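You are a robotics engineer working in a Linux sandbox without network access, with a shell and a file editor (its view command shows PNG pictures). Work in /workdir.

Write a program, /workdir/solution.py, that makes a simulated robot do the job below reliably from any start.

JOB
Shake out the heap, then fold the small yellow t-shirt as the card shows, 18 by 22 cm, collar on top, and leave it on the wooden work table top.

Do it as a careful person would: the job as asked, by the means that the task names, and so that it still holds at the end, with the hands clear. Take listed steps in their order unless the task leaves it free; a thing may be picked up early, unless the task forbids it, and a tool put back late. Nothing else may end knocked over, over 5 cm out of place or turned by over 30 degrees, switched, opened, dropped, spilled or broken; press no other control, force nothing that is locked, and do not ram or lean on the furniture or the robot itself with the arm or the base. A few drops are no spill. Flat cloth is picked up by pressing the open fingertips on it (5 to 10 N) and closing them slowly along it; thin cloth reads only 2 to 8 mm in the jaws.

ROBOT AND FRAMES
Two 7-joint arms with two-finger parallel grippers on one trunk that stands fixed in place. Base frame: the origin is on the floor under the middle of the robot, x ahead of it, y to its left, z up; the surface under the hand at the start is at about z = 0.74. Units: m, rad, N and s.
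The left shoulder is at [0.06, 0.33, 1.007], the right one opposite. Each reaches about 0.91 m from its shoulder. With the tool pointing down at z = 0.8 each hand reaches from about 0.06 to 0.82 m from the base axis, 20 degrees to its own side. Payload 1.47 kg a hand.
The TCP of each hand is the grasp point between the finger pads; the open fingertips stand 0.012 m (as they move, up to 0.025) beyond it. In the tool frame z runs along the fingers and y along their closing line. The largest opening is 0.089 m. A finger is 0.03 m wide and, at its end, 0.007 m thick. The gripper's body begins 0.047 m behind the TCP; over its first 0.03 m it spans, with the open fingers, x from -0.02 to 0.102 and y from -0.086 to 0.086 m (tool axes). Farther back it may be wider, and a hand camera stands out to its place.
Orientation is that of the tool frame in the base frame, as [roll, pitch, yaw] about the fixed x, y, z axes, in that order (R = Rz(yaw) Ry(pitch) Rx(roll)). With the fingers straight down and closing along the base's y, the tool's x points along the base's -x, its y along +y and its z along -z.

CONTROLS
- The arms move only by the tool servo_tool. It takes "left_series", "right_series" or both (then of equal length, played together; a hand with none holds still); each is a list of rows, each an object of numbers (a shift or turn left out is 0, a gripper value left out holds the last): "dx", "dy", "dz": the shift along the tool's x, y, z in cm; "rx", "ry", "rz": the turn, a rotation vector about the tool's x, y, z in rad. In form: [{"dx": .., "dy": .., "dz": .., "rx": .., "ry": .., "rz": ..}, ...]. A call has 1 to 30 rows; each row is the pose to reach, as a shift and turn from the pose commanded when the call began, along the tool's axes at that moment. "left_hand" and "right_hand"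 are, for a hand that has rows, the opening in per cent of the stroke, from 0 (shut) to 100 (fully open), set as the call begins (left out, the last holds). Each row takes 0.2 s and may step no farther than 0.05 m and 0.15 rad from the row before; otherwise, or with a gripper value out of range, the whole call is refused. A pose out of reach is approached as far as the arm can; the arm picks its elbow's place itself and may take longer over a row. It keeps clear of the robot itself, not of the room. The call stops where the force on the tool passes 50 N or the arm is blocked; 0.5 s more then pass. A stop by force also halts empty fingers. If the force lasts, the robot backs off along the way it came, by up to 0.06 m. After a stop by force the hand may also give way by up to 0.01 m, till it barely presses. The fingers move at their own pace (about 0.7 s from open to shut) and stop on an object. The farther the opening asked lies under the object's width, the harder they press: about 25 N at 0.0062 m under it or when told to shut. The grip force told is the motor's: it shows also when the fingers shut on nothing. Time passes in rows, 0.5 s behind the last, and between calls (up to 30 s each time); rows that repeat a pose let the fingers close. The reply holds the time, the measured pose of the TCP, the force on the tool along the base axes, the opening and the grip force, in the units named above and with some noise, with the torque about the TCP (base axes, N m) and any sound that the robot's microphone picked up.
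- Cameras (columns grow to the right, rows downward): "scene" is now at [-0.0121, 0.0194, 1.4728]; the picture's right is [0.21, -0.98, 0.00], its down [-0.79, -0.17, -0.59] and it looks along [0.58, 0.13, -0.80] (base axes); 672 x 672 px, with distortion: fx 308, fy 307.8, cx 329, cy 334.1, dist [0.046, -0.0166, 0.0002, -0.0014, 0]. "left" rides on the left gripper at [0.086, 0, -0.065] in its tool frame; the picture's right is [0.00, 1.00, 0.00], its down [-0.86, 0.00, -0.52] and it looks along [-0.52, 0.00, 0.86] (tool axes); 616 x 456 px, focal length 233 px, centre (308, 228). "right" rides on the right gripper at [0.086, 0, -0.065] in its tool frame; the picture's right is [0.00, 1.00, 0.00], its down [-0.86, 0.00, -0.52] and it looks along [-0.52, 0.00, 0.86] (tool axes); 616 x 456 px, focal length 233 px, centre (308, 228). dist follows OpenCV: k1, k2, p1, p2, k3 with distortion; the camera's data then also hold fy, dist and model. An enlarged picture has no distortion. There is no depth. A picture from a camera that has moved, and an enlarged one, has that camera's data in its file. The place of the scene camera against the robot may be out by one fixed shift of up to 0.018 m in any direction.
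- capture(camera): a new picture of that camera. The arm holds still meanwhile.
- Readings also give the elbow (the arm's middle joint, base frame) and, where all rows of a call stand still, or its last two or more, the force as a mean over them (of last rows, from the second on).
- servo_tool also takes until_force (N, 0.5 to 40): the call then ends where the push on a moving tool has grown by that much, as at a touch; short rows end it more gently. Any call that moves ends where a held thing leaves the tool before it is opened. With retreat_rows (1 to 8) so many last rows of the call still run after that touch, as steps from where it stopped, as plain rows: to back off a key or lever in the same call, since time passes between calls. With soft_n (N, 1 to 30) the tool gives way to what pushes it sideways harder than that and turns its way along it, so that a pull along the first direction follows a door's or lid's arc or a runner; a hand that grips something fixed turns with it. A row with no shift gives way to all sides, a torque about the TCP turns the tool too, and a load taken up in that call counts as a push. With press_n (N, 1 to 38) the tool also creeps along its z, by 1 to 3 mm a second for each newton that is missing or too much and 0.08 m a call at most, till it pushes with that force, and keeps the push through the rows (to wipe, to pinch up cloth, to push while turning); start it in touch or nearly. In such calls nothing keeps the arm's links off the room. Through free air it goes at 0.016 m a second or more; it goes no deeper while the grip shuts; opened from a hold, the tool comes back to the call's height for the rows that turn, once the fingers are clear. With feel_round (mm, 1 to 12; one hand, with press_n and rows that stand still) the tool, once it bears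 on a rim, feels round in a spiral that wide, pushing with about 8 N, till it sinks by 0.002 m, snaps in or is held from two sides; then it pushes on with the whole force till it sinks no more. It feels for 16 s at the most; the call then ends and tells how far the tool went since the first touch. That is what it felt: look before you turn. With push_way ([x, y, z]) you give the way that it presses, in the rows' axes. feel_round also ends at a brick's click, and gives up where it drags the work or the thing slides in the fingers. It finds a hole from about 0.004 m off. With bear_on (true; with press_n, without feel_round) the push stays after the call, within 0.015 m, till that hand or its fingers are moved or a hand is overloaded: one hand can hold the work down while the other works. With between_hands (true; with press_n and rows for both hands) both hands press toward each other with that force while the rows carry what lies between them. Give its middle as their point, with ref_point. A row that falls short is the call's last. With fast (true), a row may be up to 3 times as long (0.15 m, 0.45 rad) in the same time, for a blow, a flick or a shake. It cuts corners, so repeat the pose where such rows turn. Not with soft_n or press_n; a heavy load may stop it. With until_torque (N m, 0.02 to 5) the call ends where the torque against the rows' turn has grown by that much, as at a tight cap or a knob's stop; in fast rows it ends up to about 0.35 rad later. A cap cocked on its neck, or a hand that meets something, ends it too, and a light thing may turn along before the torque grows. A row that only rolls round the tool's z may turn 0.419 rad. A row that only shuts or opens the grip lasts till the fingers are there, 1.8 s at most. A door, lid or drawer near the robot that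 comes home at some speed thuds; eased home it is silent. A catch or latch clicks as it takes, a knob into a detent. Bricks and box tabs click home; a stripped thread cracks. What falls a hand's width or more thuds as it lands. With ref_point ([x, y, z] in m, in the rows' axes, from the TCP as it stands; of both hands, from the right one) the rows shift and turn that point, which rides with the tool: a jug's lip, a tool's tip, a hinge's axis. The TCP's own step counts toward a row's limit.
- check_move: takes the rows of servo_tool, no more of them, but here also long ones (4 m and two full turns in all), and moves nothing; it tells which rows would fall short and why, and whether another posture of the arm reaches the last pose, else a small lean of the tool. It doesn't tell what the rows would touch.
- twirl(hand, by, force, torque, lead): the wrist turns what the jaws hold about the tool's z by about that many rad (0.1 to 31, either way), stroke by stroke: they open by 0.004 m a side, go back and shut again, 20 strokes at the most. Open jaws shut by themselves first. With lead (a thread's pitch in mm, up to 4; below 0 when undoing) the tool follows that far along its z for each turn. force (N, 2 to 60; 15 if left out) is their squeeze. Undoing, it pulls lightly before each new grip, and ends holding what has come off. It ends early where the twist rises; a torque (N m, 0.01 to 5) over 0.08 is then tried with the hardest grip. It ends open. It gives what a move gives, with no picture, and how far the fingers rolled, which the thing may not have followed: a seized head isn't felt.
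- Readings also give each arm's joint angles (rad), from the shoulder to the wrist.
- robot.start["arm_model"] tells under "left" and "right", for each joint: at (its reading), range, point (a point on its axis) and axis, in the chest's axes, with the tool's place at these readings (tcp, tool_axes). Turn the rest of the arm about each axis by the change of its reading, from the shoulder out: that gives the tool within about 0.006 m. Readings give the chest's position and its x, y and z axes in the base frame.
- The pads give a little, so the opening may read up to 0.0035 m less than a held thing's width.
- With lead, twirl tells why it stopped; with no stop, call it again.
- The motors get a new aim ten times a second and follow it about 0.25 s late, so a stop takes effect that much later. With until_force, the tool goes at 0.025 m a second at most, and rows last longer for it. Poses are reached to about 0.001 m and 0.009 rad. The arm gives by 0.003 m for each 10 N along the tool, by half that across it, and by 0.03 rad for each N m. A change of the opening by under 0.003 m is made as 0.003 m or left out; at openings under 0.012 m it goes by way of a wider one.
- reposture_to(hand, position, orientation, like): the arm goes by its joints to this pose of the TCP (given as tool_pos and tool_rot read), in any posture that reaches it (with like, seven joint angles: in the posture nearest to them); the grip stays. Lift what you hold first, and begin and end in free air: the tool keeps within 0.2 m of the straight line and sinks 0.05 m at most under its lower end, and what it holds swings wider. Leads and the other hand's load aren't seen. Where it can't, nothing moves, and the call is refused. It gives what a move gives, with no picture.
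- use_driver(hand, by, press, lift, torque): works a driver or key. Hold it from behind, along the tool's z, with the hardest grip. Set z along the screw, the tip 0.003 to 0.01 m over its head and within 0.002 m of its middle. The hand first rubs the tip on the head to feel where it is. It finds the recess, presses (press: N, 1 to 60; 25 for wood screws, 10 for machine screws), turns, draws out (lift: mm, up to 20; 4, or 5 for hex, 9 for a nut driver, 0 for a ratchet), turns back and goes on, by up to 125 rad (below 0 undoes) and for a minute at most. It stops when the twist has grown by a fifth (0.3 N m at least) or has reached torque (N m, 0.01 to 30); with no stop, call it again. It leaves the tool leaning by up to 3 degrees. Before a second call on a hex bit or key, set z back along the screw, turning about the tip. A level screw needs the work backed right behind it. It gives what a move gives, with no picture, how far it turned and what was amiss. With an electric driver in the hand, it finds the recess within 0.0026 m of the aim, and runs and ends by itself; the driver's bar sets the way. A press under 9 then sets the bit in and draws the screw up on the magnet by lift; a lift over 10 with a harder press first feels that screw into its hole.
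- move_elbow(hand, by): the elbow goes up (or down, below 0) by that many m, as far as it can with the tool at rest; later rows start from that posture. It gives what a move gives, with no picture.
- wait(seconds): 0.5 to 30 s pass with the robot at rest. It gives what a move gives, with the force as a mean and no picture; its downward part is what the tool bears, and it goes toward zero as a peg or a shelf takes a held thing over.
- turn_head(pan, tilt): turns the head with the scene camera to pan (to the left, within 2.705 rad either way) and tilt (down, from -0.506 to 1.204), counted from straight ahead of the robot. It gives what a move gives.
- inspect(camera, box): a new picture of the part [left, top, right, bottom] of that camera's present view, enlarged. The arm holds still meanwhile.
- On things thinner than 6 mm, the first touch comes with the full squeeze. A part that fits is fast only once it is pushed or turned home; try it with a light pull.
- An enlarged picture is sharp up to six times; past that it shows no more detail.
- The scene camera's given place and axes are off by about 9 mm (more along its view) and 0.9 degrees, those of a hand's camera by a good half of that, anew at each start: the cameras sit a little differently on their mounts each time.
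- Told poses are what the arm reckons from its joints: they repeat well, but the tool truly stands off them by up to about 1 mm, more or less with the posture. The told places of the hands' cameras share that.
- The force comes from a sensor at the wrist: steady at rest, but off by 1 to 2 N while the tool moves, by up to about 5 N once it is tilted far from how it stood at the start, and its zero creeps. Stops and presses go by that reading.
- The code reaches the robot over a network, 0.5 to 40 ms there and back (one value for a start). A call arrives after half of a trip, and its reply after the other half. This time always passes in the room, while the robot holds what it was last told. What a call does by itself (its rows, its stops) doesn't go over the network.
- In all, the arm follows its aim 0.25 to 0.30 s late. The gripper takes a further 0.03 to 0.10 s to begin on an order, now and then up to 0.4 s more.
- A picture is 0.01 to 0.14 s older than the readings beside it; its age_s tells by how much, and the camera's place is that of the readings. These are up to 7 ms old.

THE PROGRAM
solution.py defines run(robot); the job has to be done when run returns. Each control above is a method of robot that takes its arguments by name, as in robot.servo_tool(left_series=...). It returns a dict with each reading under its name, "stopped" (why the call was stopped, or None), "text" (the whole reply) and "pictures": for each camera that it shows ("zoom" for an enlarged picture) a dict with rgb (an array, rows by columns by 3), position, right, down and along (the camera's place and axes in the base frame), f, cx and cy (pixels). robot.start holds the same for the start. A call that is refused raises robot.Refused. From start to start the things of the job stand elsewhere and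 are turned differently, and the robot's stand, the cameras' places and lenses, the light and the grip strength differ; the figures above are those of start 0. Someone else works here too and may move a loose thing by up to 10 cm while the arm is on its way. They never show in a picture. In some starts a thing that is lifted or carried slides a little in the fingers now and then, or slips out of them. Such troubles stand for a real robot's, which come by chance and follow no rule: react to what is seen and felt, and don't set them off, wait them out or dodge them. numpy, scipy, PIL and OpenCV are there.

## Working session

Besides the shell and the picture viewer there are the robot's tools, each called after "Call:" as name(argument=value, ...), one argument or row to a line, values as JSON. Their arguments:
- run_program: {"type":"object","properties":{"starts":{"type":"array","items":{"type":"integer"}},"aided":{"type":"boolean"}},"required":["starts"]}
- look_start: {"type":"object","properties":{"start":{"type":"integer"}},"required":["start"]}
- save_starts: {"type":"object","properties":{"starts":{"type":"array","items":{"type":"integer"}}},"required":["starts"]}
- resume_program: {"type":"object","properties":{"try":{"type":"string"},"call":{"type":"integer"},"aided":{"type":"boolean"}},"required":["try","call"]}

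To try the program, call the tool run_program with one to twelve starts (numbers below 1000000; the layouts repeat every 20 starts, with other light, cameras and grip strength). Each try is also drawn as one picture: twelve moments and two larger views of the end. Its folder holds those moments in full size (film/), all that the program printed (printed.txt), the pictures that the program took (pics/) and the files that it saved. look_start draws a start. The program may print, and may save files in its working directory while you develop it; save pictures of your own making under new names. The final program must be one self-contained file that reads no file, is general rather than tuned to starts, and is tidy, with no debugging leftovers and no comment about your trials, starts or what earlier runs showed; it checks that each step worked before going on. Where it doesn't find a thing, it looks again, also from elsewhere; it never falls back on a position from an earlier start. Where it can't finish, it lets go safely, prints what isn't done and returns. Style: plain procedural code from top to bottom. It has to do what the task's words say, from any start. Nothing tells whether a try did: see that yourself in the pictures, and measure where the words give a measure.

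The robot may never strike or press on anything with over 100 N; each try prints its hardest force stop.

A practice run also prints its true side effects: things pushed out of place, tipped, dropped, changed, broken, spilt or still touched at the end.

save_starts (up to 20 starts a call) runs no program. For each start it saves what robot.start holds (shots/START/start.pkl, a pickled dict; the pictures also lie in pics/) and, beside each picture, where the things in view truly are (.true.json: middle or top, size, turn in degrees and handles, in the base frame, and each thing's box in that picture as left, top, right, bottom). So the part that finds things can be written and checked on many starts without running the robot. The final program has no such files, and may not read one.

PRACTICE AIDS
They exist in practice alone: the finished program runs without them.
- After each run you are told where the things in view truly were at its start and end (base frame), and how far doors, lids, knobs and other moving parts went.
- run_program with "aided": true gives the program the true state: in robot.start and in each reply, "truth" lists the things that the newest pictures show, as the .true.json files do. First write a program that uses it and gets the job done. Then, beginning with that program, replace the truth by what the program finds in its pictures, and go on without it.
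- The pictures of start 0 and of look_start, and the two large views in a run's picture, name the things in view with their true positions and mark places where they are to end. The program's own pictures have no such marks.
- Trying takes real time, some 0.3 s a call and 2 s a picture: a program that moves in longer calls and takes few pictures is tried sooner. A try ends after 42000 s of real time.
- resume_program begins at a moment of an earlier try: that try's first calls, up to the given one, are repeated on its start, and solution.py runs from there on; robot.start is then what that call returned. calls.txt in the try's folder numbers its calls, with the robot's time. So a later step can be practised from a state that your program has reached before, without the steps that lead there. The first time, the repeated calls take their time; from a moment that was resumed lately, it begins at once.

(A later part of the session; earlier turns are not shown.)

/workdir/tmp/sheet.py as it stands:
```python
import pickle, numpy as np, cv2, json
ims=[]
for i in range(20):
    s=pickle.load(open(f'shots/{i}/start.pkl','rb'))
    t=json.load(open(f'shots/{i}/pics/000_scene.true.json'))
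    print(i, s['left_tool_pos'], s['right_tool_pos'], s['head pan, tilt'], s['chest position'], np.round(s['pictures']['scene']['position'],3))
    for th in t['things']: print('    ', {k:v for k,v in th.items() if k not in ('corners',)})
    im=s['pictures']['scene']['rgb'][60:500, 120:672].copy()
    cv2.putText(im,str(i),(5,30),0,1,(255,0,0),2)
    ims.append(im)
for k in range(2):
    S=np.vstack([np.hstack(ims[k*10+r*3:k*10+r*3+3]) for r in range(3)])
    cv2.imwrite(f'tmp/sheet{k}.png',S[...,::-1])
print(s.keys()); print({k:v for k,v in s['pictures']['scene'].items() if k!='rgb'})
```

```bash
cd /workdir; cat dev/parts.py dev/exp2.py; cat dev/vis.py dev/sheet.py; cat dev/fake.py dev/kin.py; nproc; free -g
```

```text
def across(v):
    return np.array([-v[1], v[0]])


def corner_spot(mask, point):
    way = inward(mask, point)
    if V["radial"]:
        return point + 0.012 * way, way
    return point + 0.018 * way, across(way)


def hang(mask, point):
    hand = "left" if point[1] > -0.02 else "right"
    s = SIDE[hand]
    pinch({hand: corner_spot(mask, point)}, 40)
    top = at((0.52, 0.27 * s), 0.61)
    R = leaning(hand, top, 0.0, 0.5)
    low = top - [0, 0, 0.11]
    first = tip(hand) + [0, 0, 0.06]
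    travel([{hand: (first, rot(hand))}, {hand: (top, R)}] + [{hand: (p, R), "step": 0.14} for p in (low, top, top, low, top, top)], 0.085, fast=True)
    report("  hanging")
    shot(top - [0, 0, 0.28], 0.33, "hang")
    mid, end = at((0.53, 0.17 * s), 0.47), at((0.54, -0.29 * s), 0.02)
    travel([{hand: (mid, leaning(hand, mid, -0.3 * s, 0.4))}, {hand: (end, leaning(hand, end, -0.9 * s))}], 0.065, fast=True)
    report("  laid")
    let_go([hand])
    return end[:2]


def pair(x, height, half, lean=0.0, y=0.0):
    out = {}
    for h in HANDS:
        p = at((x, y + half * SIDE[h]), height)
        out[h] = (p, leaning(h, p, S["heading"][h], lean, 0.0) if lean >= 0 else down(S["heading"][h], lean, 0.0))
    return out


def raise_pair(x, height, half, most, limit, lean=0.0):
    first = {h: (tip(h) + [0, 0, 0.05], rot(h)) for h in HANDS}
    travel([first, pair(x, height, half, lean)], 0.075, fast=True)
    report("  raised")
    while tension() < limit and half < most:
        half += 0.011
        travel([pair(x, height, half, lean)])
        log("   half", half, "tension", tension())
    if tension() > limit * 1.5:
        half -= min(0.008, (tension() - limit) * 0.002)
    up, low = pair(x, height, half, lean), pair(x, height, half, lean)
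    low = {h: (p - [0, 0, 0.08], R) for h, (p, R) in low.items()}
    travel([low, up, up, low, up, up], 0.14, fast=True)
    report("  shaken")
    shot(at((x, 0), height - 0.18), 0.33, "pair")
    return half


def extreme(outline, way):
    return outline[np.argmax(outline @ unit(way))]



def unfold():
    mask, outline = look("heap")
    n = np.array(truth()["neck"][:2])
    centre = GRID[mask > 0].mean(0)
    way = unit(centre - n)
    mark(outline, [n])
    global corner_spot
    plain = corner_spot
    corner_spot = lambda m, p: (p + 0.004 * way, across(way))
    head = hang(mask, n)
    corner_spot = plain
    mask, outline = look("line")
    point = outline[np.argmax(np.linalg.norm(outline - head, axis=1))]
    other = outline[np.argmax(np.linalg.norm(outline - point, axis=1))]
    mark(outline, [point, other])
    log("   length", np.linalg.norm(point - other))
    ends = sorted([point, other], key=lambda p: -p[1])
    pinch({h: corner_spot(mask, p) for h, p in zip(HANDS, ends)}, 40)
    S["heading"] = {h: float(np.arctan2(rot(h)[1, 0], rot(h)[0, 0])) for h in HANDS}
    half = raise_pair(0.46, 0.30, np.linalg.norm(tip("left") - tip("right")) / 2 + 0.005, 0.27, 1.0)
    travel([pair(0.50, 0.22, half), pair(0.72, 0.015, half)], 0.06, fast=True)
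    let_go(HANDS)
    mask, outline = look("diagonal")
    t = truth()
    hem = sorted([np.array(p[:2]) for p in t["own_corners"][:2]], key=lambda p: -p[1])
    mark(outline, hem)
    shot(at((0.63, 0), 0), 0.3, "diag")
    v = unit(hem[0] - hem[1])
    u = -across(v)
    if u @ (np.array(t["neck"][:2]) - hem[0]) < 0:
        u = -u
    spots = {}
    for h, p in zip(HANDS, hem):
        if V["hem_x"]:
            spots[h] = (p + 0.004 * u - 0.010 * v * SIDE[h], u)
        else:
            spots[h] = (p + 0.012 * u - 0.002 * v * SIDE[h], v)
    pinch(spots, 40)
    turn = np.pi / 2 - np.arctan2(v[1], v[0])
    S["heading"] = {h: float(np.round((np.arctan2(rot(h)[1, 0], rot(h)[0, 0]) + turn) / (np.pi / 2)) * np.pi / 2) for h in HANDS}
    for h in HANDS:
        if abs(S["heading"][h]) > 2:
            S["heading"][h] = 0.0
    log("   headings", S["heading"])
    half = min(0.14, np.linalg.norm(tip("left") - tip("right")) / 2)
    if V["inward"]:
        travel([{h: (tip(h) + [0, 0, 0.06], rot(h)) for h in HANDS}, pair(0.72, 0.40, half, 0.6)], 0.07, fast=True)
        half = raise_pair(0.86, 0.48, half, 0.16, 0.8, 1.1)
        travel([pair(0.86, 0.43, half, 1.1), pair(0.78, 0.33, half, 0.9), pair(0.50, 0.04, half, 0.35), pair(0.445, 0.02, half, 0.3)], 0.045)
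    else:
        half = raise_pair(0.40, 0.49, half, 0.16, 0.8)
        travel([pair(0.37, 0.40, half), pair(0.37, 0.12, half), pair(0.50, 0.05, half), pair(0.80, 0.03, half), pair(0.865, 0.02, half)], 0.047)
    report("  laid")
    shot(at((0.63, 0), 0), 0.3, "held")
    let_go(HANDS)
    mask, outline = look("flat")
    mark(outline, [])
    shot(at((0.63, 0), 0), 0.3, "flat")
    for k, (x, y, z, heading, lean) in enumerate([(0.62, 0.2, 0.25, -1.4, 0.2), (0.62, 0.2, 0.25, 1.2, 0.1), (0.52, 0.15, 0.2, 0, 0.3)]):
        travel([{h: (at((x, y * SIDE[h]), z), down(heading * SIDE[h], lean)) for h in HANDS}], 0.1, fast=True)
        travel([{h: (at((x, y * SIDE[h]), z), down(heading * SIDE[h], lean)) for h in HANDS}])
        for h in HANDS: cap(h)


def run(robot):
    try:
        S.update(robot=robot, last=robot.start)
        n = which(robot)
        k = [0, 2, 3, 5].index(n)
        V.update(radial=0, hem_x=k // 2, inward=k % 2)
        log("start", n, time.strftime("%H:%M:%S"), V)
        ready(robot)
        unfold()
        log("end", time.strftime("%H:%M:%S"))
    except Exception:
        import traceback
        log(traceback.format_exc())
        print("CRASH")
import json, numpy as np, cv2
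def load(path):
    d=json.load(open(path.replace('.png','.json')))
    d={k:(np.array(v) if isinstance(v,list) else v) for k,v in d.items()}
    d['rgb']=cv2.imread(path)[...,::-1].copy()
    return d
def project(pic,P):
    P=np.asarray(P,float)-pic['position']
    z=P@pic['along']; z=np.where(z>1e-3,z,1e-3)
    x=P@pic['right']/z; y=P@pic['down']/z
    if pic.get('dist') is not None:
        k1,k2,p1,p2,k3=pic['dist']; r=np.minimum(x*x+y*y,3); g=1+k1*r+k2*r*r+k3*r**3
        x,y=x*g+2*p1*x*y+p2*(r+2*x*x), y*g+p1*(r+2*y*y)+2*p2*x*y
    return np.stack([x*pic['f']+pic['cx'], y*pic.get('fy',pic['f'])+pic['cy']],-1)
def top(pic,x0=0.35,x1=1.0,y0=-0.45,y1=0.45,res=0.001,z=0.742):
    xs=np.arange(x1,x0,-res); ys=np.arange(y1,y0,-res)
    X,Y=np.meshgrid(xs,ys,indexing='ij')
    uv=project(pic,np.stack([X,Y,np.full_like(X,z)],-1)).astype(np.float32)
    return cv2.remap(pic['rgb'],uv[...,0],uv[...,1],cv2.INTER_LINEAR)
def grid(im,x1=1.0,y1=0.45,res=0.001,step=0.05):
    im=im.copy()
    for x in np.arange(np.floor(x1/step)*step,x1-im.shape[0]*res,-step):
        r=int(round((x1-x)/res)); cv2.line(im,(0,r),(12,r),(0,255,255),1); cv2.putText(im,'%.2f'%x,(14,r+4),0,0.35,(0,255,255),1)
        for y in np.arange(np.floor(y1/step)*step,y1-im.shape[1]*res,-step):
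            c=int(round((y1-y)/res)); cv2.circle(im,(c,r),1,(0,255,255),-1)
    for y in np.arange(np.floor(y1/step)*step,y1-im.shape[1]*res,-step):
        c=int(round((y1-y)/res)); cv2.putText(im,'%.2f'%y,(c-14,12),0,0.35,(0,255,255),1)
    return im
def save(p,im): cv2.imwrite(p,np.ascontiguousarray(im[...,::-1]))
def tile(ims,cols,size=None,labels=None):
    if size: ims=[cv2.resize(i,(size,int(size*i.shape[0]/i.shape[1])),interpolation=cv2.INTER_AREA) for i in ims]
    h=max(i.shape[0] for i in ims); w=max(i.shape[1] for i in ims)
    out=np.zeros((h*((len(ims)+cols-1)//cols),w*cols,3),np.uint8)
    for k,i in enumerate(ims):
        r,c=divmod(k,cols); out[r*h:r*h+i.shape[0],c*w:c*w+i.shape[1]]=i
        if labels: cv2.putText(out,str(labels[k]),(c*w+4,r*h+h-8),0,0.5,(0,255,0),1)
    return out
import sys,glob; sys.path.insert(0,'/workdir/dev')
from vis import *
import argparse
a=argparse.ArgumentParser(); a.add_argument('pats',nargs='+'); a.add_argument('-c',type=int,default=4); a.add_argument('-s',type=int,default=400); a.add_argument('-o',default='/workdir/tmp/a.png'); a=a.parse_args()
fs=[f for p in a.pats for f in sorted(glob.glob(p))]
save(a.o,tile([cv2.imread(f)[...,::-1] for f in fs],a.c,a.s,[f.replace('runs/','').replace('pics/','').replace('start','s')[:-4] for f in fs]))
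"""A stand-in robot: checks the rows' limits and reach, and replays stored pictures."""
import sys, runpy, os, pickle, numpy as np
sys.path.insert(0,'/workdir/dev')
from scipy.spatial.transform import Rotation as Rot
import kin
class Refused(Exception): pass
class Fake:
    Refused=Refused
    def __init__(s,n=0,scene=None):
        s.start=pickle.load(open(f'/workdir/shots/{n}/start.pkl','rb')); s.r=dict(s.start); s.scene=scene
        s.q={h:np.array(s.start[h+'_joint angles']) for h in ('left','right')}; s.t=0; s.calls=0
    def pose(s,h): return np.array(s.r[h+'_tool_pos']),Rot.from_euler('xyz',s.r[h+'_tool_rot']).as_matrix()
    def set(s,h,p,R,tag=''):
        s.q[h],e=kin.ik(h,s.q[h],p,R)
        if e>0.003: print('  UNREACHED',s.calls,h,np.round(p,3),round(e,3),np.round(s.q[h],2))
        s.r[h+'_tool_pos']=list(map(float,p)); s.r[h+'_tool_rot']=list(Rot.from_matrix(R).as_euler('xyz')); s.r[h+'_joint angles']=list(s.q[h])
    def out(s):
        s.calls+=1; s.r['time']=round(s.t,1); s.r['stopped']=None
        if s.scene: s.r['truth']=s.scene.truth()
        return dict(s.r)
    def servo_tool(s,**a):
        n=0; k=3 if a.get('fast') else 1
        for h in ('left','right'):
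            rows=a.get(h+'_series')
            if not rows: continue
            assert 1<=len(rows)<=30; n=len(rows)
            p0,R0=s.pose(h); d0=np.zeros(3); Q0=Rot.identity()
            for r in rows:
                d=np.array([r.get(x,0) for x in ('dx','dy','dz')])/100; Q=Rot.from_rotvec([r.get(x,0) for x in ('rx','ry','rz')])
                assert np.linalg.norm(d-d0)<=0.05*k+1e-9,(d,d0); assert (Q0.inv()*Q).magnitude()<=0.15*k+1e-9
                d0,Q0=d,Q; s.set(h,p0+R0@d,R0@Q.as_matrix())
            if h+'_hand' in a: s.r[h+'_grip_width']=max(0.004,a[h+'_hand']*0.00089)
            if 'press_n' in a or 'until_force' in a:
                p,R=s.pose(h); low=p[2]+0.0245*R[2,2]-0.015*abs(R[2,0])
                s.set(h,p+R[:,2]*(low-0.74)/-R[2,2],R); s.r[h+'_wrist_force']=[0,0,6.]
            else: s.r[h+'_wrist_force']=[0,0,0.]
        s.t+=0.2*n+0.5
        if s.scene: s.scene.moved(s,a)
        return s.out()
    def reposture_to(s,hand,position,orientation,like=None):
        s.q[hand]=np.array(like); s.set(hand,np.array(position),Rot.from_euler('xyz',orientation).as_matrix()); return s.out()
    def turn_head(s,**a): return s.out()
    def wait(s,seconds): s.t+=seconds; return s.out()
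    def cam(s,c):
        if c=='scene': return dict(s.start['pictures']['scene'])
        p,R=s.pose(c)
        pic=dict(position=p+R@[0.086,0,-0.065],right=R@[0,1,0],down=R@[-0.857,0,-0.515],along=R@[-0.515,0,0.857],f=233.,cx=308.,cy=228.)
        pic['rgb']=s.scene.render(pic); return pic
    def capture(s,camera): return {'pictures':{camera:s.cam(camera)}}
    def inspect(s,camera,box): return {'pictures':{'zoom':s.cam(camera)}}
class Polys:
    def __init__(s,polys): s.polys=polys; s.i=0; s.shut=False
    def moved(s,r,a):
        shut=any(r.r[h+'_grip_width']<0.005 for h in ('left','right'))
        if s.shut and not shut: s.i=min(s.i+1,len(s.polys)-1)
        s.shut=shut
    def truth(s): return [dict(name='shirt',own_corners=[[.44,.15,.74],[.44,-.15,.74],[.8,.24,.74],[.8,-.24,.74]],neck=[.87,0,.74],lies_open=1,top_z=.75)]
    def render(s,pic):
        import cv2, vis
        im=np.zeros((456,616,3),np.uint8); im[:]=(130,85,60)
        P=np.array(s.polys[s.i]); uv=vis.project(pic,np.c_[P,np.full(len(P),0.743)])
        return cv2.fillPoly(im,[np.round(uv).astype(np.int32)],(190,160,60))
import pickle, numpy as np
from scipy.spatial.transform import Rotation as Rot
ST=pickle.load(open('/workdir/shots/0/start.pkl','rb')); AM=ST['arm_model']; CH=np.array([0,0,1.007])
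def fk(h,q):
    m=AM[h]; R=np.eye(3); t=np.zeros(3); pts=[]; axs=[]
    for i in range(7):
        a=np.array(m['axis'][i]); p=np.array(m['point'][i])
        pts.append(R@p+t+CH); axs.append(R@a)
        Q=Rot.from_rotvec(a*(q[i]-m['at'][i])).as_matrix()
        t=t+R@(p-Q@p); R=R@Q
    return R@np.array(m['tcp'])+t+CH, R@np.array(m['tool_axes']).T, np.array(pts), np.array(axs)
def ik(h,q,p,R,it=30):
    q=np.array(q,float); lo,hi=np.array(AM[h]['range']).T
    for _ in range(it):
        P,Q,pts,axs=fk(h,q)
        e=np.r_[p-P,0.3*Rot.from_matrix(R@Q.T).as_rotvec()]
        if np.linalg.norm(e)<2e-4: break
        J=np.vstack([np.cross(axs,P-pts).T,0.3*axs.T])
        q=np.clip(q+np.clip(J.T@np.linalg.solve(J@J.T+1e-4*np.eye(6),e),-.2,.2),lo+.06,hi-.06)
    return q,np.linalg.norm(e)
2
               total        used        free      shared  buff/cache   available
Mem:               3           0           3           0           0           3
Swap:              0           0           0
```

```bash
cd /workdir; ls runs/006_start3 runs/006_start3/pics tmp pics; cat runs/006_start3/calls.txt | head -80; cat runs/006_start3/log.txt | cut -c1-260
```

```text
pics:

runs/006_start3:
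calls.txt
d01_heap.jpg
d02_hang.jpg
d03_line.jpg
d04_pair.jpg
d05_diagonal.jpg
d06_diag.jpg
d07_pair.jpg
d08_held.jpg
d09_flat.jpg
d10_flat.jpg
film
film.png
log.txt
pics
printed.txt
solution.py

runs/006_start3/pics:
000_left.json
000_left.png
000_right.json
000_right.png
000_scene.json
000_scene.png
005_scene.json
005_scene.png
008_left.json
008_left.png
009_right.json
009_right.png
017_zoom.json
017_zoom.png
023_left.json
023_left.png
024_right.json
024_right.png
036_zoom.json
036_zoom.png
043_left.json
043_left.png
044_right.json
044_right.png
045_zoom.json
045_zoom.png
055_zoom.json
055_zoom.png
058_zoom.json
058_zoom.png
063_left.json
063_left.png
064_right.json
064_right.png
065_zoom.json
065_zoom.png
068_left.json
068_left.png
069_right.json
069_right.png
073_left.json
073_left.png
074_right.json
074_right.png
077_left.json
077_left.png
078_right.json
078_right.png

tmp:
a.png
fake
sheet.py
sheet0.png
sheet1.png
1 4.0 s reposture_to
2 7.7 s reposture_to
3 8.8 s turn_head
4 8.8 s capture
5 10.0 s servo_tool
6 10.7 s servo_tool
7 10.7 s capture
8 10.8 s capture
9 12.9 s servo_tool
10 14.9 s servo_tool
11 16.2 s servo_tool
12 18.5 s servo_tool
13 22.4 s servo_tool
14 22.4 s inspect
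15 26.4 s servo_tool
16 29.0 s servo_tool
17 31.5 s servo_tool
18 33.1 s servo_tool
19 33.1 s capture
20 33.1 s capture
21 35.9 s servo_tool
22 37.2 s servo_tool
23 38.5 s servo_tool
24 40.7 s servo_tool
25 42.8 s servo_tool
26 44.3 s servo_tool
27 45.0 s servo_tool
28 45.8 s servo_tool
29 47.7 s servo_tool
30 47.7 s inspect
31 49.9 s servo_tool
32 52.4 s servo_tool
33 54.5 s servo_tool
34 56.0 s servo_tool
35 56.0 s capture
36 56.0 s capture
37 56.1 s inspect
38 58.2 s servo_tool
39 59.5 s servo_tool
40 60.9 s servo_tool
41 62.4 s servo_tool
42 65.6 s servo_tool
43 66.4 s servo_tool
44 68.9 s servo_tool
45 68.9 s inspect
46 74.1 s servo_tool
47 74.1 s inspect
48 76.6 s servo_tool
49 79.2 s servo_tool
50 80.8 s servo_tool
51 80.8 s capture
52 80.8 s capture
53 80.9 s inspect
54 82.6 s servo_tool
55 83.4 s servo_tool
56 83.4 s capture
57 83.4 s capture
58 85.9 s servo_tool
59 86.9 s servo_tool
60 86.9 s capture
61 87.0 s capture
62 88.7 s servo_tool
63 89.4 s servo_tool
64 89.4 s capture
65 89.5 s capture
start 3 08:05:21 {'radial': 0, 'hem_x': 1, 'inward': 0}
     servo 2 rows 1.2 s 8 real  
     servo 1 rows 0.7 s 4 real  
look heap t 10.7 | l [0.62, 0.15, 1.101] F [0.4, 0.0, 0.0] w 0.0887 | r [0.621, -0.151, 1.1] F [0.2, 0.2, -0.2] w 0.0887
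   T H [[0.648, 0.152, 0.742], [0.591, 0.152, 0.741]] S [[0.55, 0.246, 0.741], [0.638, 0.07, 0.745]] N [0.488, 0.157, 0.741] open 0.21 top 0.86 {}
   area 0.03
   pinch left [0.492, 0.157] lean 0.0 heading -0.004
     servo 4 rows 2.2 s 13 real  
     servo 3 rows 2.0 s 93 real  
     servo 4 rows 1.3 s 95 real  
  pressed t 16.2 | l [0.492, 0.156, 0.745] F [-1.3, 0.6, 5.7] w 0.0355 | r [0.399, -0.459, 1.121] F [-0.1, 0.2, 0.0] w 0.0887
   T H [[0.648, 0.152, 0.742], [0.591, 0.152, 0.741]] S [[0.55, 0.245, 0.741], [0.638, 0.07, 0.745]] N [0.483, 0.161, 0.742] open 0.21 top 0.844 {}
     servo 3 rows 2.3 s 162 real  
  closed t 18.5 | l [0.493, 0.154, 0.745] F [-0.4, -0.5, 5.3] w 0.004 | r [0.399, -0.459, 1.121] F [0.1, 0.3, 0.0] w 0.0887
   T H [[0.648, 0.152, 0.742], [0.591, 0.152, 0.741]] S [[0.55, 0.246, 0.741], [0.637, 0.069, 0.745]] N [0.484, 0.156, 0.741] open 0.2 top 0.844 {}
     servo 14 rows 3.9 s 368 real  
  hanging t 22.4 | l [0.522, 0.271, 1.347] F [0.4, 0.0, -0.8] w 0.004 | r [0.399, -0.459, 1.121] F [-0.2, 0.4, -0.4] w 0.0887
   T H [[0.557, 0.228, 0.966], [0.573, 0.329, 1.003]] S [[0.534, 0.328, 1.213], [0.508, 0.25, 1.139]] N [0.529, 0.274, 1.33] open 0.09 top 1.372 {}
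     servo 13 rows 4.0 s 456 real  
  laid t 26.4 | l [0.54, -0.29, 0.761] F [0.0, 0.3, -0.2] w 0.0036 | r [0.399, -0.459, 1.121] F [-0.4, 0.4, 0.1] w 0.0887
   T H [[0.546, 0.019, 0.747], [0.623, 0.016, 0.749]] S [[0.617, -0.168, 0.763], [0.493, -0.118, 0.749]] N [0.547, -0.291, 0.747] open 0.31 top 0.794 {}
     servo 6 rows 2.6 s 198 real  
  released t 29.0 | l [0.529, -0.279, 0.853] F [0.4, 0.4, -0.3] w 0.054 | r [0.4, -0.459, 1.121] F [0.1, 0.0, -0.3] w 0.0887
   T H [[0.546, 0.019, 0.746], [0.623, 0.016, 0.749]] S [[0.62, -0.163, 0.757], [0.492, -0.119, 0.749]] N [0.547, -0.296, 0.762] open 0.32 top 0.793 {}
     servo 6 rows 2.5 s 30 real  
     servo 1 rows 1.6 s 12 real  
look line t 33.1 | l [0.62, 0.152, 1.1] F [0.3, -0.1, 0.1] w 0.0887 | r [0.619, -0.147, 1.1] F [-0.4, 0.0, -0.3] w 0.0887
   T H [[0.546, 0.019, 0.746], [0.623, 0.016, 0.749]] S [[0.62, -0.163, 0.757], [0.492, -0.119, 0.749]] N [0.547, -0.296, 0.762] open 0.32 top 0.793 {}
   area 0.047
   length 0.355
   pinch left [0.612, -0.002] lean 0.0 heading -2.03
   pinch right [0.546, -0.315] lean 0.0 heading 1.254
     servo 7 rows 2.8 s 24 real  
     servo 3 rows 1.3 s 84 real  
     servo 4 rows 1.3 s 130 real  
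  pressed t 38.5 | l [0.613, -0.002, 0.746] F [-0.7, 0.0, 4.4] w 0.0359 | r [0.547, -0.315, 0.75] F [-0.4, 0.2, 5.6] w 0.0355
   T H [[0.546, 0.02, 0.746], [0.629, 0.022, 0.743]] S [[0.623, -0.166, 0.761], [0.493, -0.119, 0.749]] N [0.542, -0.306, 0.743] open 0.33 top 0.788 {}
     servo 3 rows 2.2 s 272 real  
  closed t 40.7 | l [0.613, -0.003, 0.746] F [0.4, -0.2, 5.6] w 0.0029 | r [0.547, -0.315, 0.749] F [0.5, -0.9, 5.6] w 0.004
   T H [[0.546, 0.02, 0.745], [0.619, 0.023, 0.748]] S [[0.623, -0.169, 0.767], [0.493, -0.117, 0.749]] N [0.55, -0.3, 0.741] open 0.31 top 0.793 {}
     servo 6 rows 2.1 s 236 real  
  raised t 42.8 | l [0.46, 0.163, 1.037] F [0.0, -0.1, -0.5] w 0.0029 | r [0.459, -0.164, 1.037] F [-0.2, 0.5, -0.9] w 0.0036
   T H [[0.458, 0.144, 0.76], [0.465, 0.188, 1.04]] S [[0.482, 0.006, 0.978], [0.395, -0.15, 0.81]] N [0.462, -0.151, 1.028] open 0.19 top 1.053 {}
     servo 1 rows 1.5 s 162 real  
   half 0.175 tension 0.35
     servo 1 rows 0.7 s 95 real  
   half 0.186 tension 0.699
     servo 1 rows 0.8 s 77 real  
   half 0.197 tension 1.001
     servo 6 rows 1.9 s 174 real  
  shaken t 47.7 | l [0.46, 0.198, 1.041] F [-0.3, -0.5, -0.1] w 0.0029 | r [0.459, -0.197, 1.04] F [-0.4, 0.7, -0.7] w 0.0036
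   T H [[0.465, 0.147, 0.765], [0.466, 0.223, 1.043]] S [[0.415, -0.046, 0.945], [0.394, -0.171, 0.812]] N [0.463, -0.183, 1.032] open 0.19 top 1.056 {}
     servo 8 rows 2.2 s 195 real  
     servo 6 rows 2.5 s 32 real  
  released t 52.4 | l [0.72, 0.198, 0.85] F [-0.1, 0.1, 0.0] w 0.0528 | r [0.721, -0.198, 0.85] F [-0.3, 0.4, 0.0] w 0.0536
   T H [[0.46, 0.145, 0.742], [0.74, 0.223, 0.749]] S [[0.628, -0.046, 0.769], [0.491, -0.203, 0.749]] N [0.717, -0.182, 0.764] open 0.71 top 0.781 {}
     servo 7 rows 2.1 s 6 real  
     servo 1 rows 1.5 s 4 real  
look diagonal t 56.0 | l [0.62, 0.15, 1.1] F [0.4, 0.0, -0.2] w 0.0887 | r [0.62, -0.149, 1.1] F [0.0, 0.3, -0.6] w 0.0883
   T H [[0.46, 0.145, 0.742], [0.74, 0.223, 0.749]] S [[0.628, -0.046, 0.769], [0.491, -0.203, 0.749]] N [0.717, -0.182, 0.764] open 0.71 top 0.781 {}
   area 0.108
   pinch left [0.731, 0.216] lean 0.0 heading 0.272
   pinch right [0.471, 0.144] lean 0.0 heading 0.272
     servo 5 rows 2.2 s 7 real  
     servo 3 rows 1.3 s 10 real  
     servo 4 rows 1.4 s 22 real  
  pressed t 60.9 | l [0.733, 0.215, 0.742] F [-0.8, -0.3, 5.3] w 0.0359 | r [0.472, 0.144, 0.743] F [-1.6, -1.1, 7.3] w 0.0355
   T H [[0.461, 0.146, 0.742], [0.744, 0.221, 0.75]] S [[0.628, -0.046, 0.769], [0.491, -0.203, 0.749]] N [0.717, -0.182, 0.764] open 0.71 top 0.781 {}
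     servo 3 rows 1.5 s 34 real  
  closed t 62.4 | l [0.734, 0.214, 0.743] F [0.1, -1.3, 5.5] w 0.0029 | r [0.473, 0.144, 0.743] F [0.1, -0.6, 5.8] w 0.0029
   T H [[0.466, 0.143, 0.741], [0.739, 0.216, 0.755]] S [[0.626, -0.036, 0.769], [0.478, -0.188, 0.749]] N [0.712, -0.178, 0.764] open 0.72 top 0.779 {}
   headings {'left': 1.5707963267948966, 'right': 1.5707963267948966}
     servo 9 rows 3.2 s 62 real  
  raised t 65.6 | l [0.4, 0.138, 1.226] F [-0.2, -0.1, -0.3] w 0.0029 | r [0.402, -0.134, 1.227] F [-0.1, 0.4, -0.3] w 0.0029
   T H [[0.402, -0.142, 1.225], [0.4, 0.142, 1.238]] S [[0.49, 0.193, 0.905], [0.358, -0.156, 0.889]] N [0.422, -0.002, 0.817] open 0.14 top 1.244 {}
     servo 1 rows 0.8 s 13 real  
   half 0.146 tension 1.0
     servo 6 rows 2.5 s 45 real  
  shaken t 68.9 | l [0.4, 0.146, 1.23] F [-0.2, -0.8, -0.2] w 0.0029 | r [0.399, -0.146, 1.231] F [0.0, 1.1, -0.5] w 0.0029
   T H [[0.399, -0.155, 1.229], [0.399, 0.151, 1.242]] S [[0.418, 0.174, 0.88], [0.369, -0.172, 0.89]] N [0.411, 0.001, 0.826] open 0.12 top 1.248 {}
     servo 23 rows 5.2 s 106 real  
  laid t 74.1 | l [0.865, 0.144, 0.76] F [-0.1, 0.2, 0.2] w 0.0029 | r [0.865, -0.146, 0.761] F [-0.4, 1.1, -0.3] w 0.0025
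   T H [[0.864, -0.154, 0.759], [0.859, 0.149, 0.77]] S [[0.55, 0.192, 0.76], [0.547, -0.117, 0.755]] N [0.471, 0.0, 0.742] open 0.86 top 0.776 {}
     servo 6 rows 2.5 s 34 real  
  released t 76.6 | l [0.84, 0.145, 0.849] F [0.7, -0.2, -0.1] w 0.0536 | r [0.84, -0.146, 0.848] F [0.0, 0.5, -0.1] w 0.0532
   T H [[0.884, -0.142, 0.754], [0.897, 0.143, 0.755]] S [[0.55, 0.192, 0.76], [0.547, -0.117, 0.755]] N [0.471, 0.0, 0.742] open 0.91 top 0.765 {}
     servo 6 rows 2.6 s 7 real  
     servo 1 rows 1.6 s 6 real  
look flat t 80.8 | l [0.62, 0.151, 1.102] F [0.4, -0.1, -0.1] w 0.0883 | r [0.619, -0.15, 1.102] F [0.2, -0.1, -0.6] w 0.0887
   T H [[0.884, -0.142, 0.754], [0.897, 0.143, 0.755]] S [[0.55, 0.192, 0.76], [0.547, -0.117, 0.755]] N [0.471, 0.0, 0.742] open 0.91 top 0.765 {}
   area 0.138
     servo 5 rows 1.8 s 5 real  
     servo 1 rows 0.8 s 2 real  
     servo 9 rows 2.5 s 7 real  
     servo 1 rows 1.0 s 4 real  
     servo 5 rows 1.8 s 5 real  
     servo 1 rows 0.7 s 2 real  
end 09:01:55
```

View /workdir/start0/pics/000_scene.png

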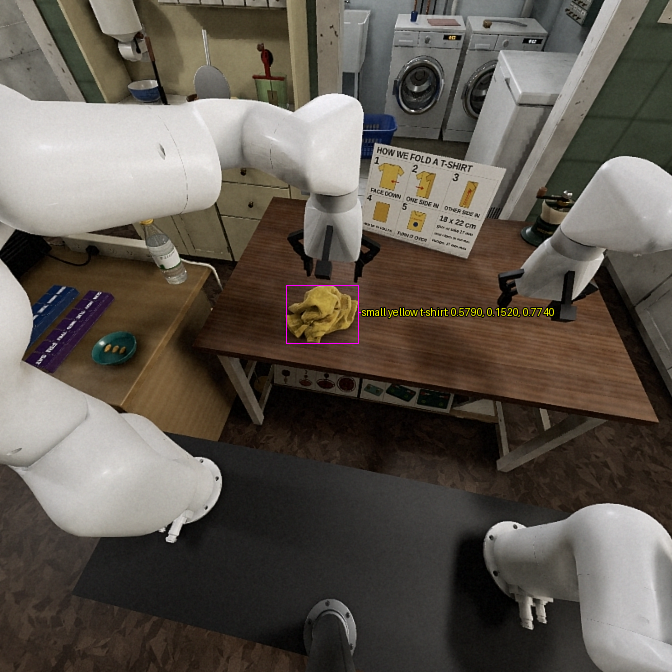

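```bash
cd /workdir; python3 dev/sheet.py 'runs/006_start3/d*.jpg' -c 4 -s 440; ls runs/001_start0/pics runs/001_start0
```

```text
runs/001_start0:
calls.txt
film
film.png
pics
printed.txt
solution.py

runs/001_start0/pics:
000_left.json
000_left.png
000_right.json
000_right.png
000_scene.json
000_scene.png
001_zoom.json
001_zoom.png
002_zoom.json
002_zoom.png
003_zoom.json
003_zoom.png
004_zoom.json
004_zoom.png
```

View /workdir/tmp/a.png

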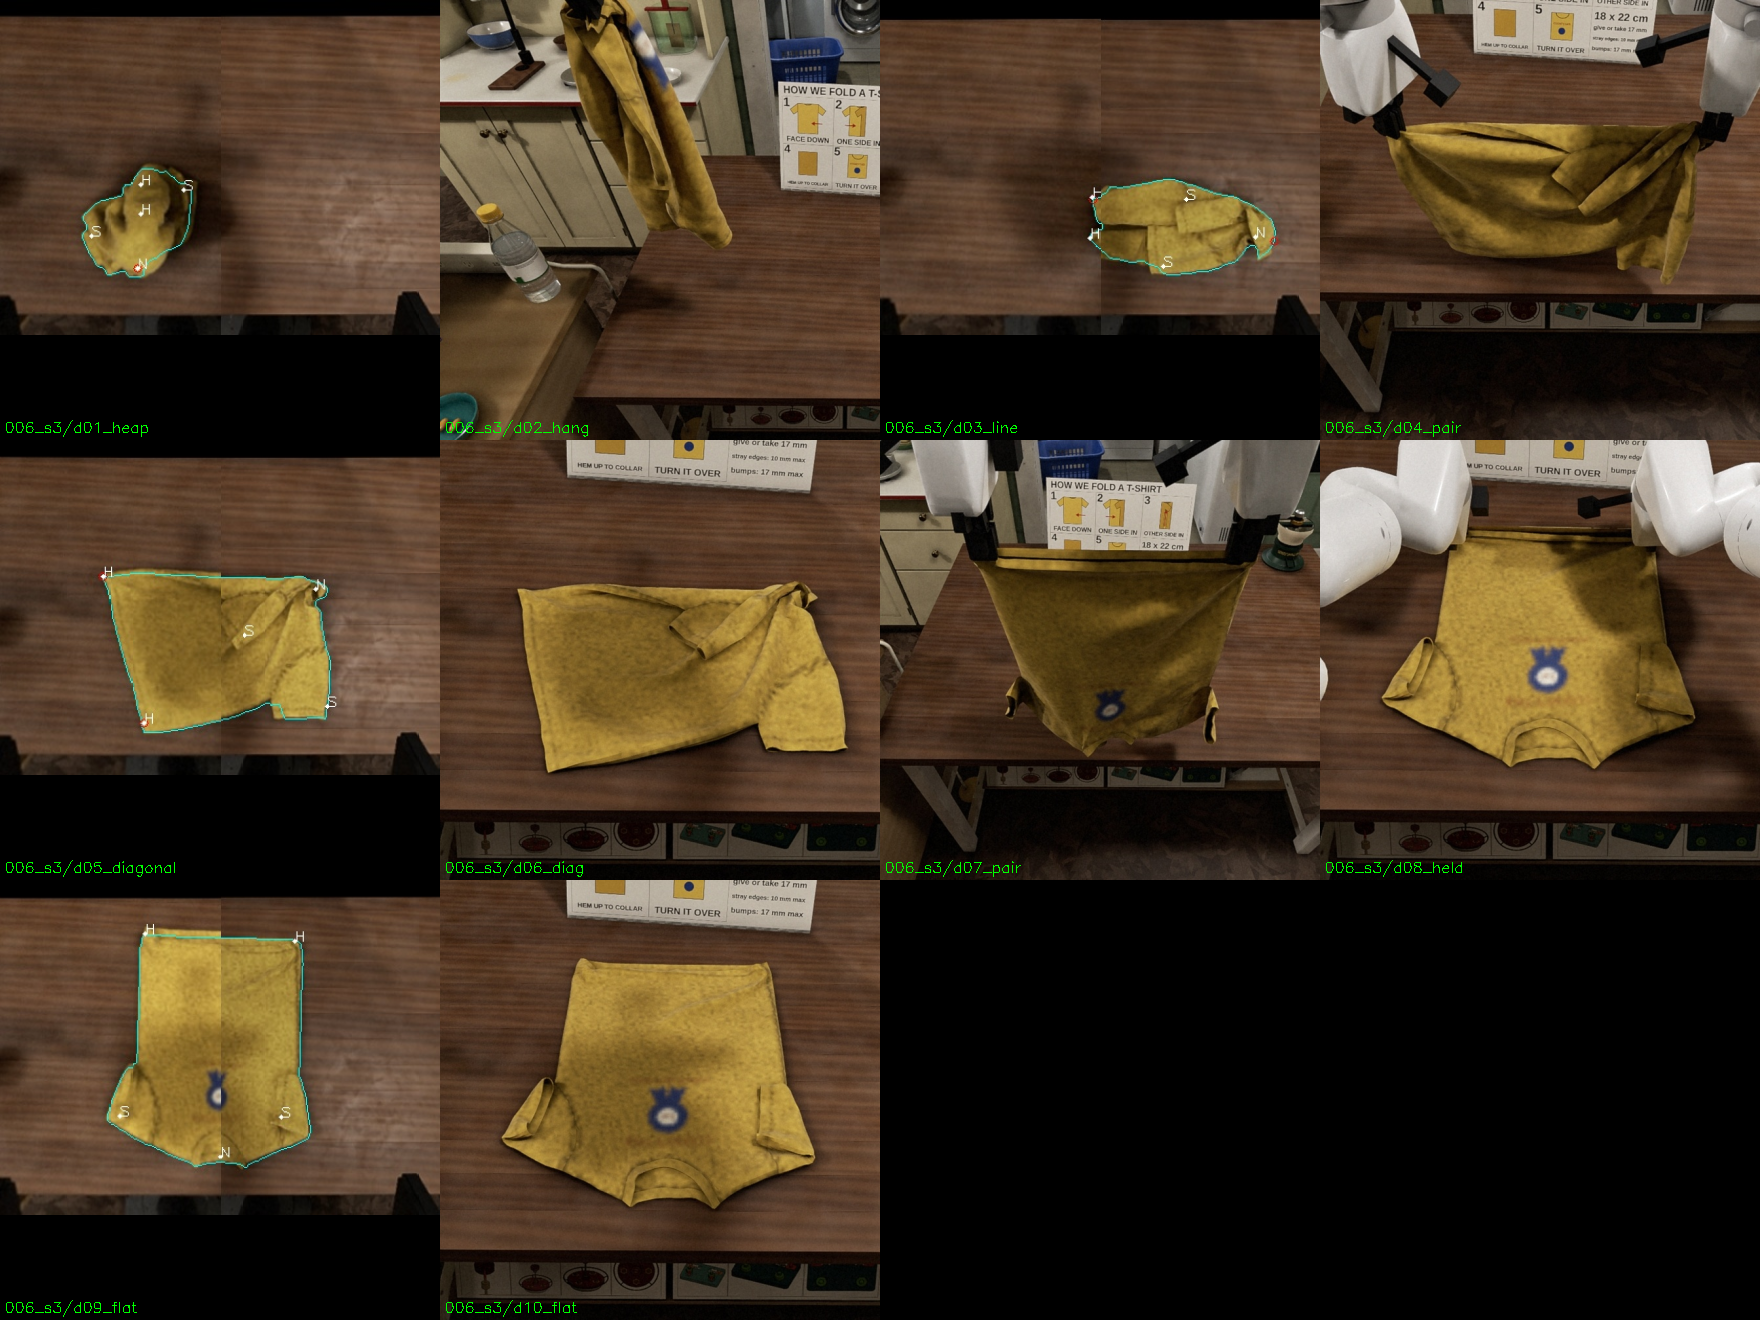

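```bash
cd /workdir; python3 dev/sheet.py 'runs/001_start0/pics/00[1-4]_zoom.png' -c 2 -s 800; cat shots/0/pics/000_scene.true.json 2>/dev/null | head -50; ls shots/0 shots/0/pics; cat runs/006_start3/printed.txt | head
```

```text
{"time_s": 0.0, "things": [{"name": "wooden work table top", "top": [0.805, -0.105, 0.74], "size": [1.18, 0.78], "yaw": -90.0}, {"name": "small yellow t-shirt", "centre": [0.579, 0.152, 0.774], "corners": [[0.589, 0.261, 0.749], [0.478, 0.176, 0.742], [0.654, 0.049, 0.746], [0.686, 0.132, 0.753]], "top_z": 0.86, "own_corners": [[0.648, 0.152, 0.742], [0.591, 0.152, 0.741], [0.55, 0.246, 0.741], [0.638, 0.07, 0.745]], "lies_open": 0.21, "neck": [0.488, 0.157, 0.741], "box": [286, 285, 358, 343]}]}shots/0:
pics
start.pkl

shots/0/pics:
000_left.json
000_left.png
000_left.true.json
000_right.json
000_right.png
000_right.true.json
000_scene.json
000_scene.png
000_scene.true.json
```

View /workdir/tmp/a.png

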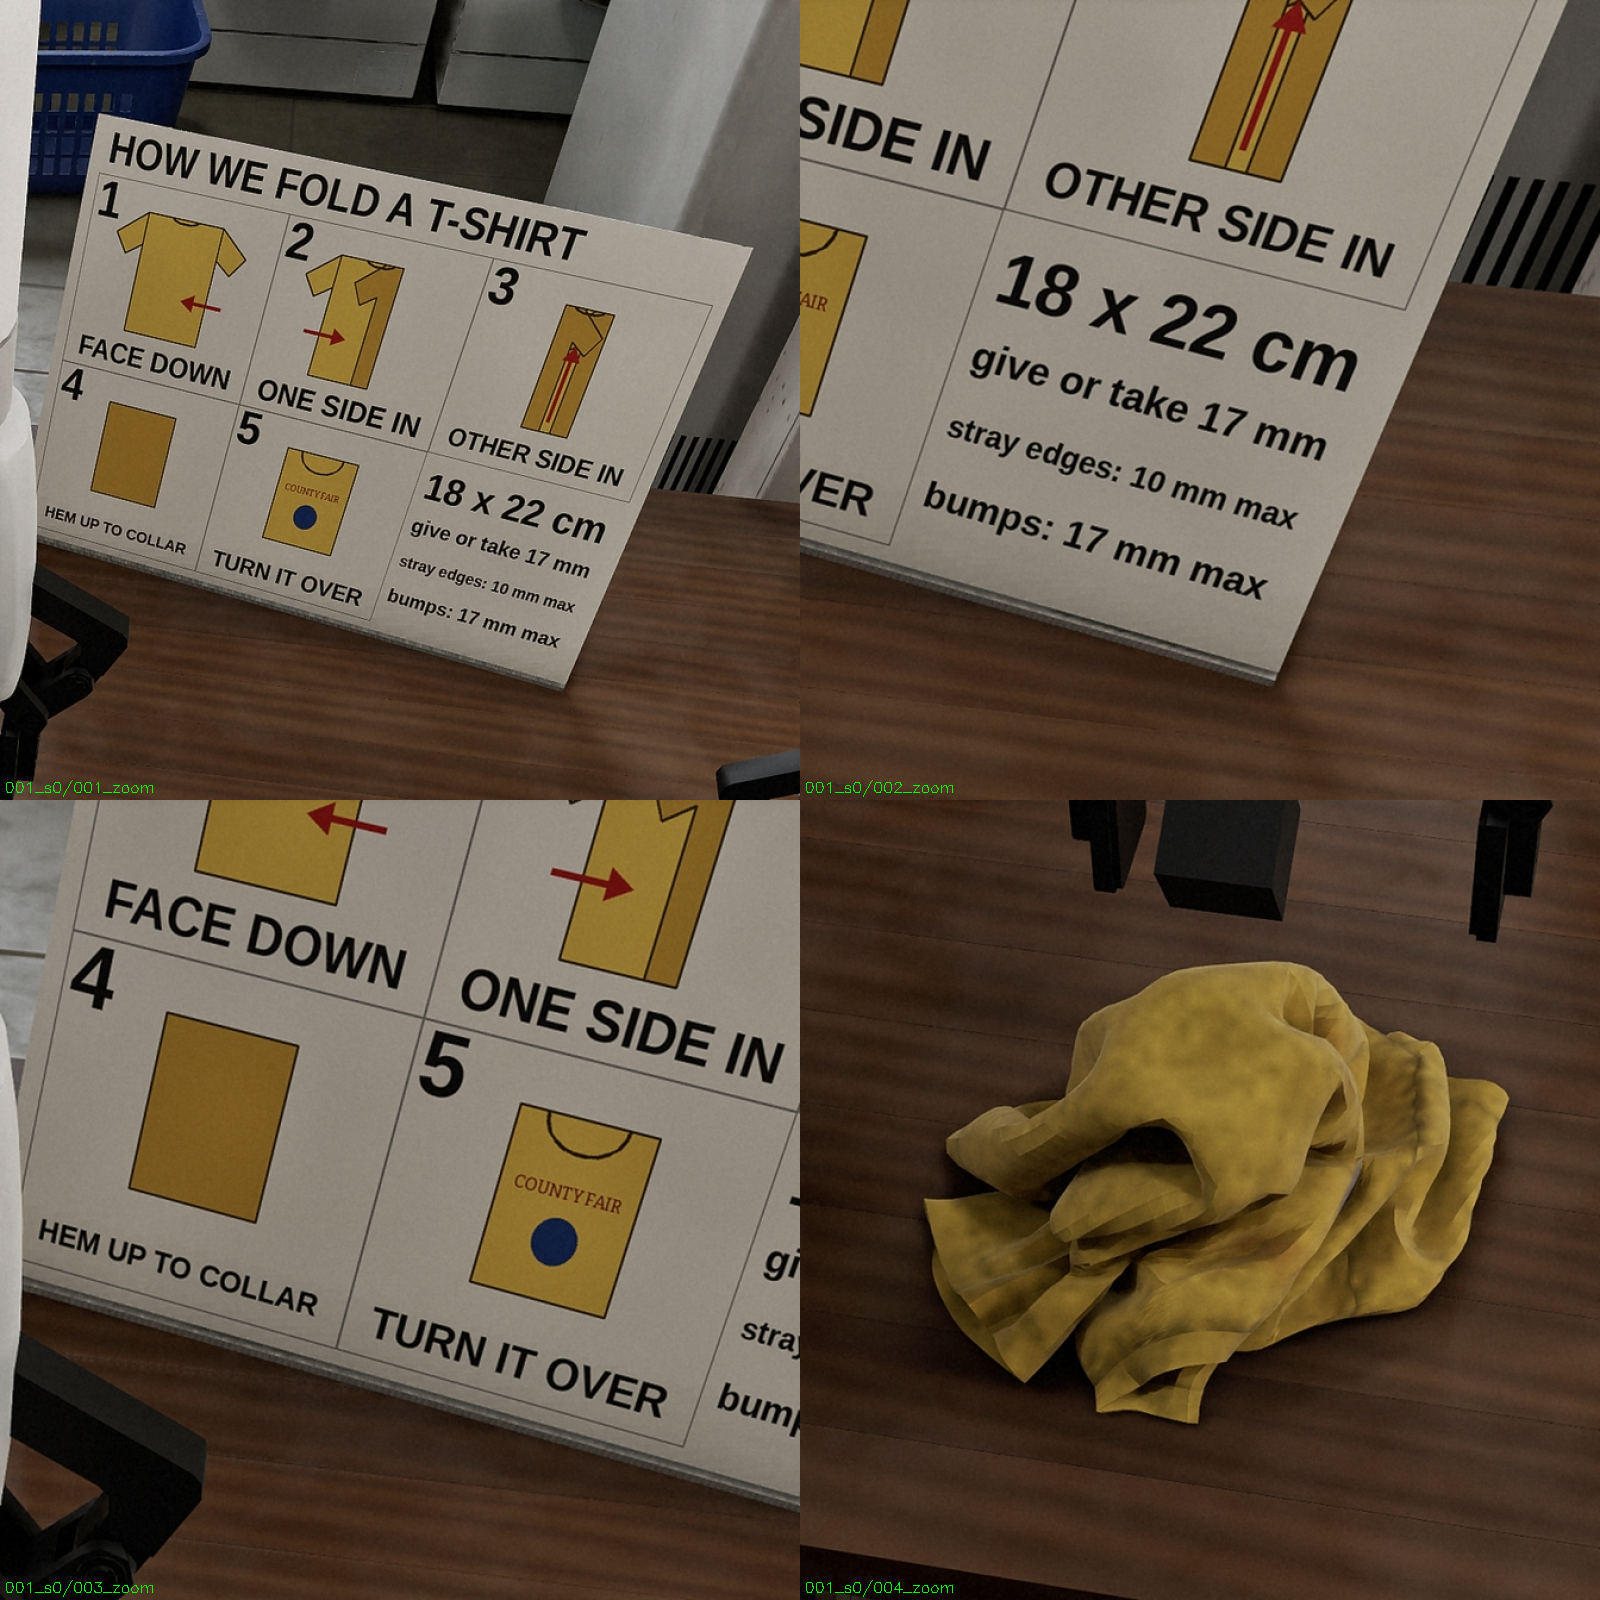

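```bash
cd /workdir; ls runs/005_start0; which gcc g++ cc clang tcc; python3 -c "import numba" ; python3 -c "import torch"; python3 -c "import mujoco"; python3 dev/sheet.py 'runs/005_start*/d*diagonal.jpg' 'runs/006_start*/d*diagonal.jpg' -c 4 -s 440
```

```text
calls.txt
d01_heap.jpg
film
film.png
log.txt
pics
printed.txt
solution.pywhich: no gcc in (/usr/local/sbin:/usr/local/bin:/usr/sbin:/usr/bin:/sbin:/bin)
which: no g++ in (/usr/local/sbin:/usr/local/bin:/usr/sbin:/usr/bin:/sbin:/bin)
which: no cc in (/usr/local/sbin:/usr/local/bin:/usr/sbin:/usr/bin:/sbin:/bin)
which: no clang in (/usr/local/sbin:/usr/local/bin:/usr/sbin:/usr/bin:/sbin:/bin)
which: no tcc in (/usr/local/sbin:/usr/local/bin:/usr/sbin:/usr/bin:/sbin:/bin)
Traceback (most recent call last):
  File "<string>", line 1, in <module>
    import numba
ModuleNotFoundError: No module named 'numba'
Traceback (most recent call last):
  File "<string>", line 1, in <module>
    import torch
ModuleNotFoundError: No module named 'torch'
```

View /workdir/tmp/a.png

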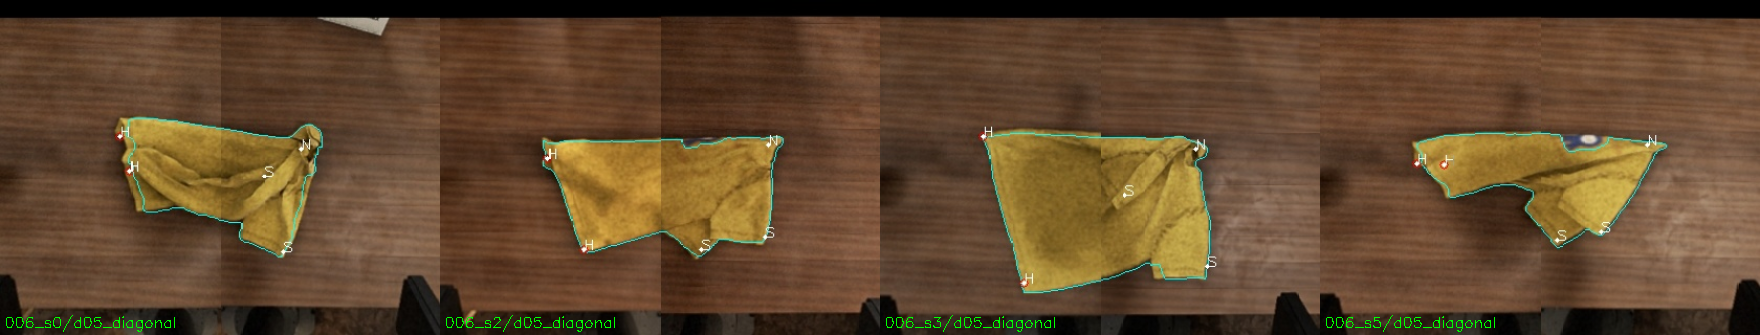

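```bash
cd /workdir; ls runs/005_start*/d*.jpg | tr '\n' ' '; python3 -c "import mujoco; print(mujoco.__version__)"; pip list 2>/dev/null | head -60
```

```text
runs/005_start0/d01_heap.jpg runs/005_start1/d01_heap.jpg runs/005_start1/d02_hang.jpg runs/005_start1/d03_line.jpg runs/005_start1/d04_hang.jpg runs/005_start1/d05_line.jpg runs/005_start1/d06_pair.jpg runs/005_start11/d01_heap.jpg runs/005_start12/d01_heap.jpg runs/005_start2/d01_heap.jpg runs/005_start2/d02_hang.jpg runs/005_start2/d03_line.jpg runs/005_start2/d04_hang.jpg runs/005_start2/d05_line.jpg runs/005_start2/d06_pair.jpg runs/005_start3/d01_heap.jpg runs/005_start4/d01_heap.jpg runs/005_start5/d01_heap.jpg runs/005_start5/d02_hang.jpg runs/005_start5/d03_line.jpg runs/005_start5/d04_hang.jpg runs/005_start5/d05_line.jpg runs/005_start5/d06_pair.jpg runs/005_start6/d01_heap.jpg runs/005_start6/d02_hang.jpg runs/005_start6/d03_line.jpg runs/005_start6/d04_hang.jpg runs/005_start6/d05_line.jpg runs/005_start6/d06_pair.jpg runs/005_start7/d01_heap.jpg runs/005_start8/d01_heap.jpg runs/005_start8/d02_hang.jpg runs/005_start8/d03_line.jpg runs/005_start8/d04_hang.jpg runs/005_start8/d05_line.jpg runs/005_start8/d06_pair.jpg runs/005_start9/d01_heap.jpg runs/005_start9/d02_hang.jpg runs/005_start9/d03_line.jpg runs/005_start9/d04_hang.jpg runs/005_start9/d05_line.jpg runs/005_start9/d06_pair.jpg 3.10.0
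```

```bash
cd /workdir; python3 dev/sheet.py 'runs/005_start1/d0[3-6]*.jpg' 'runs/005_start2/d0[3-6]*.jpg' 'runs/005_start5/d0[3-6]*.jpg' 'runs/005_start6/d0[3-6]*.jpg' 'runs/005_start8/d0[3-6]*.jpg' 'runs/005_start9/d0[3-6]*.jpg' -c 4 -s 380
```

```text
(no output)
```

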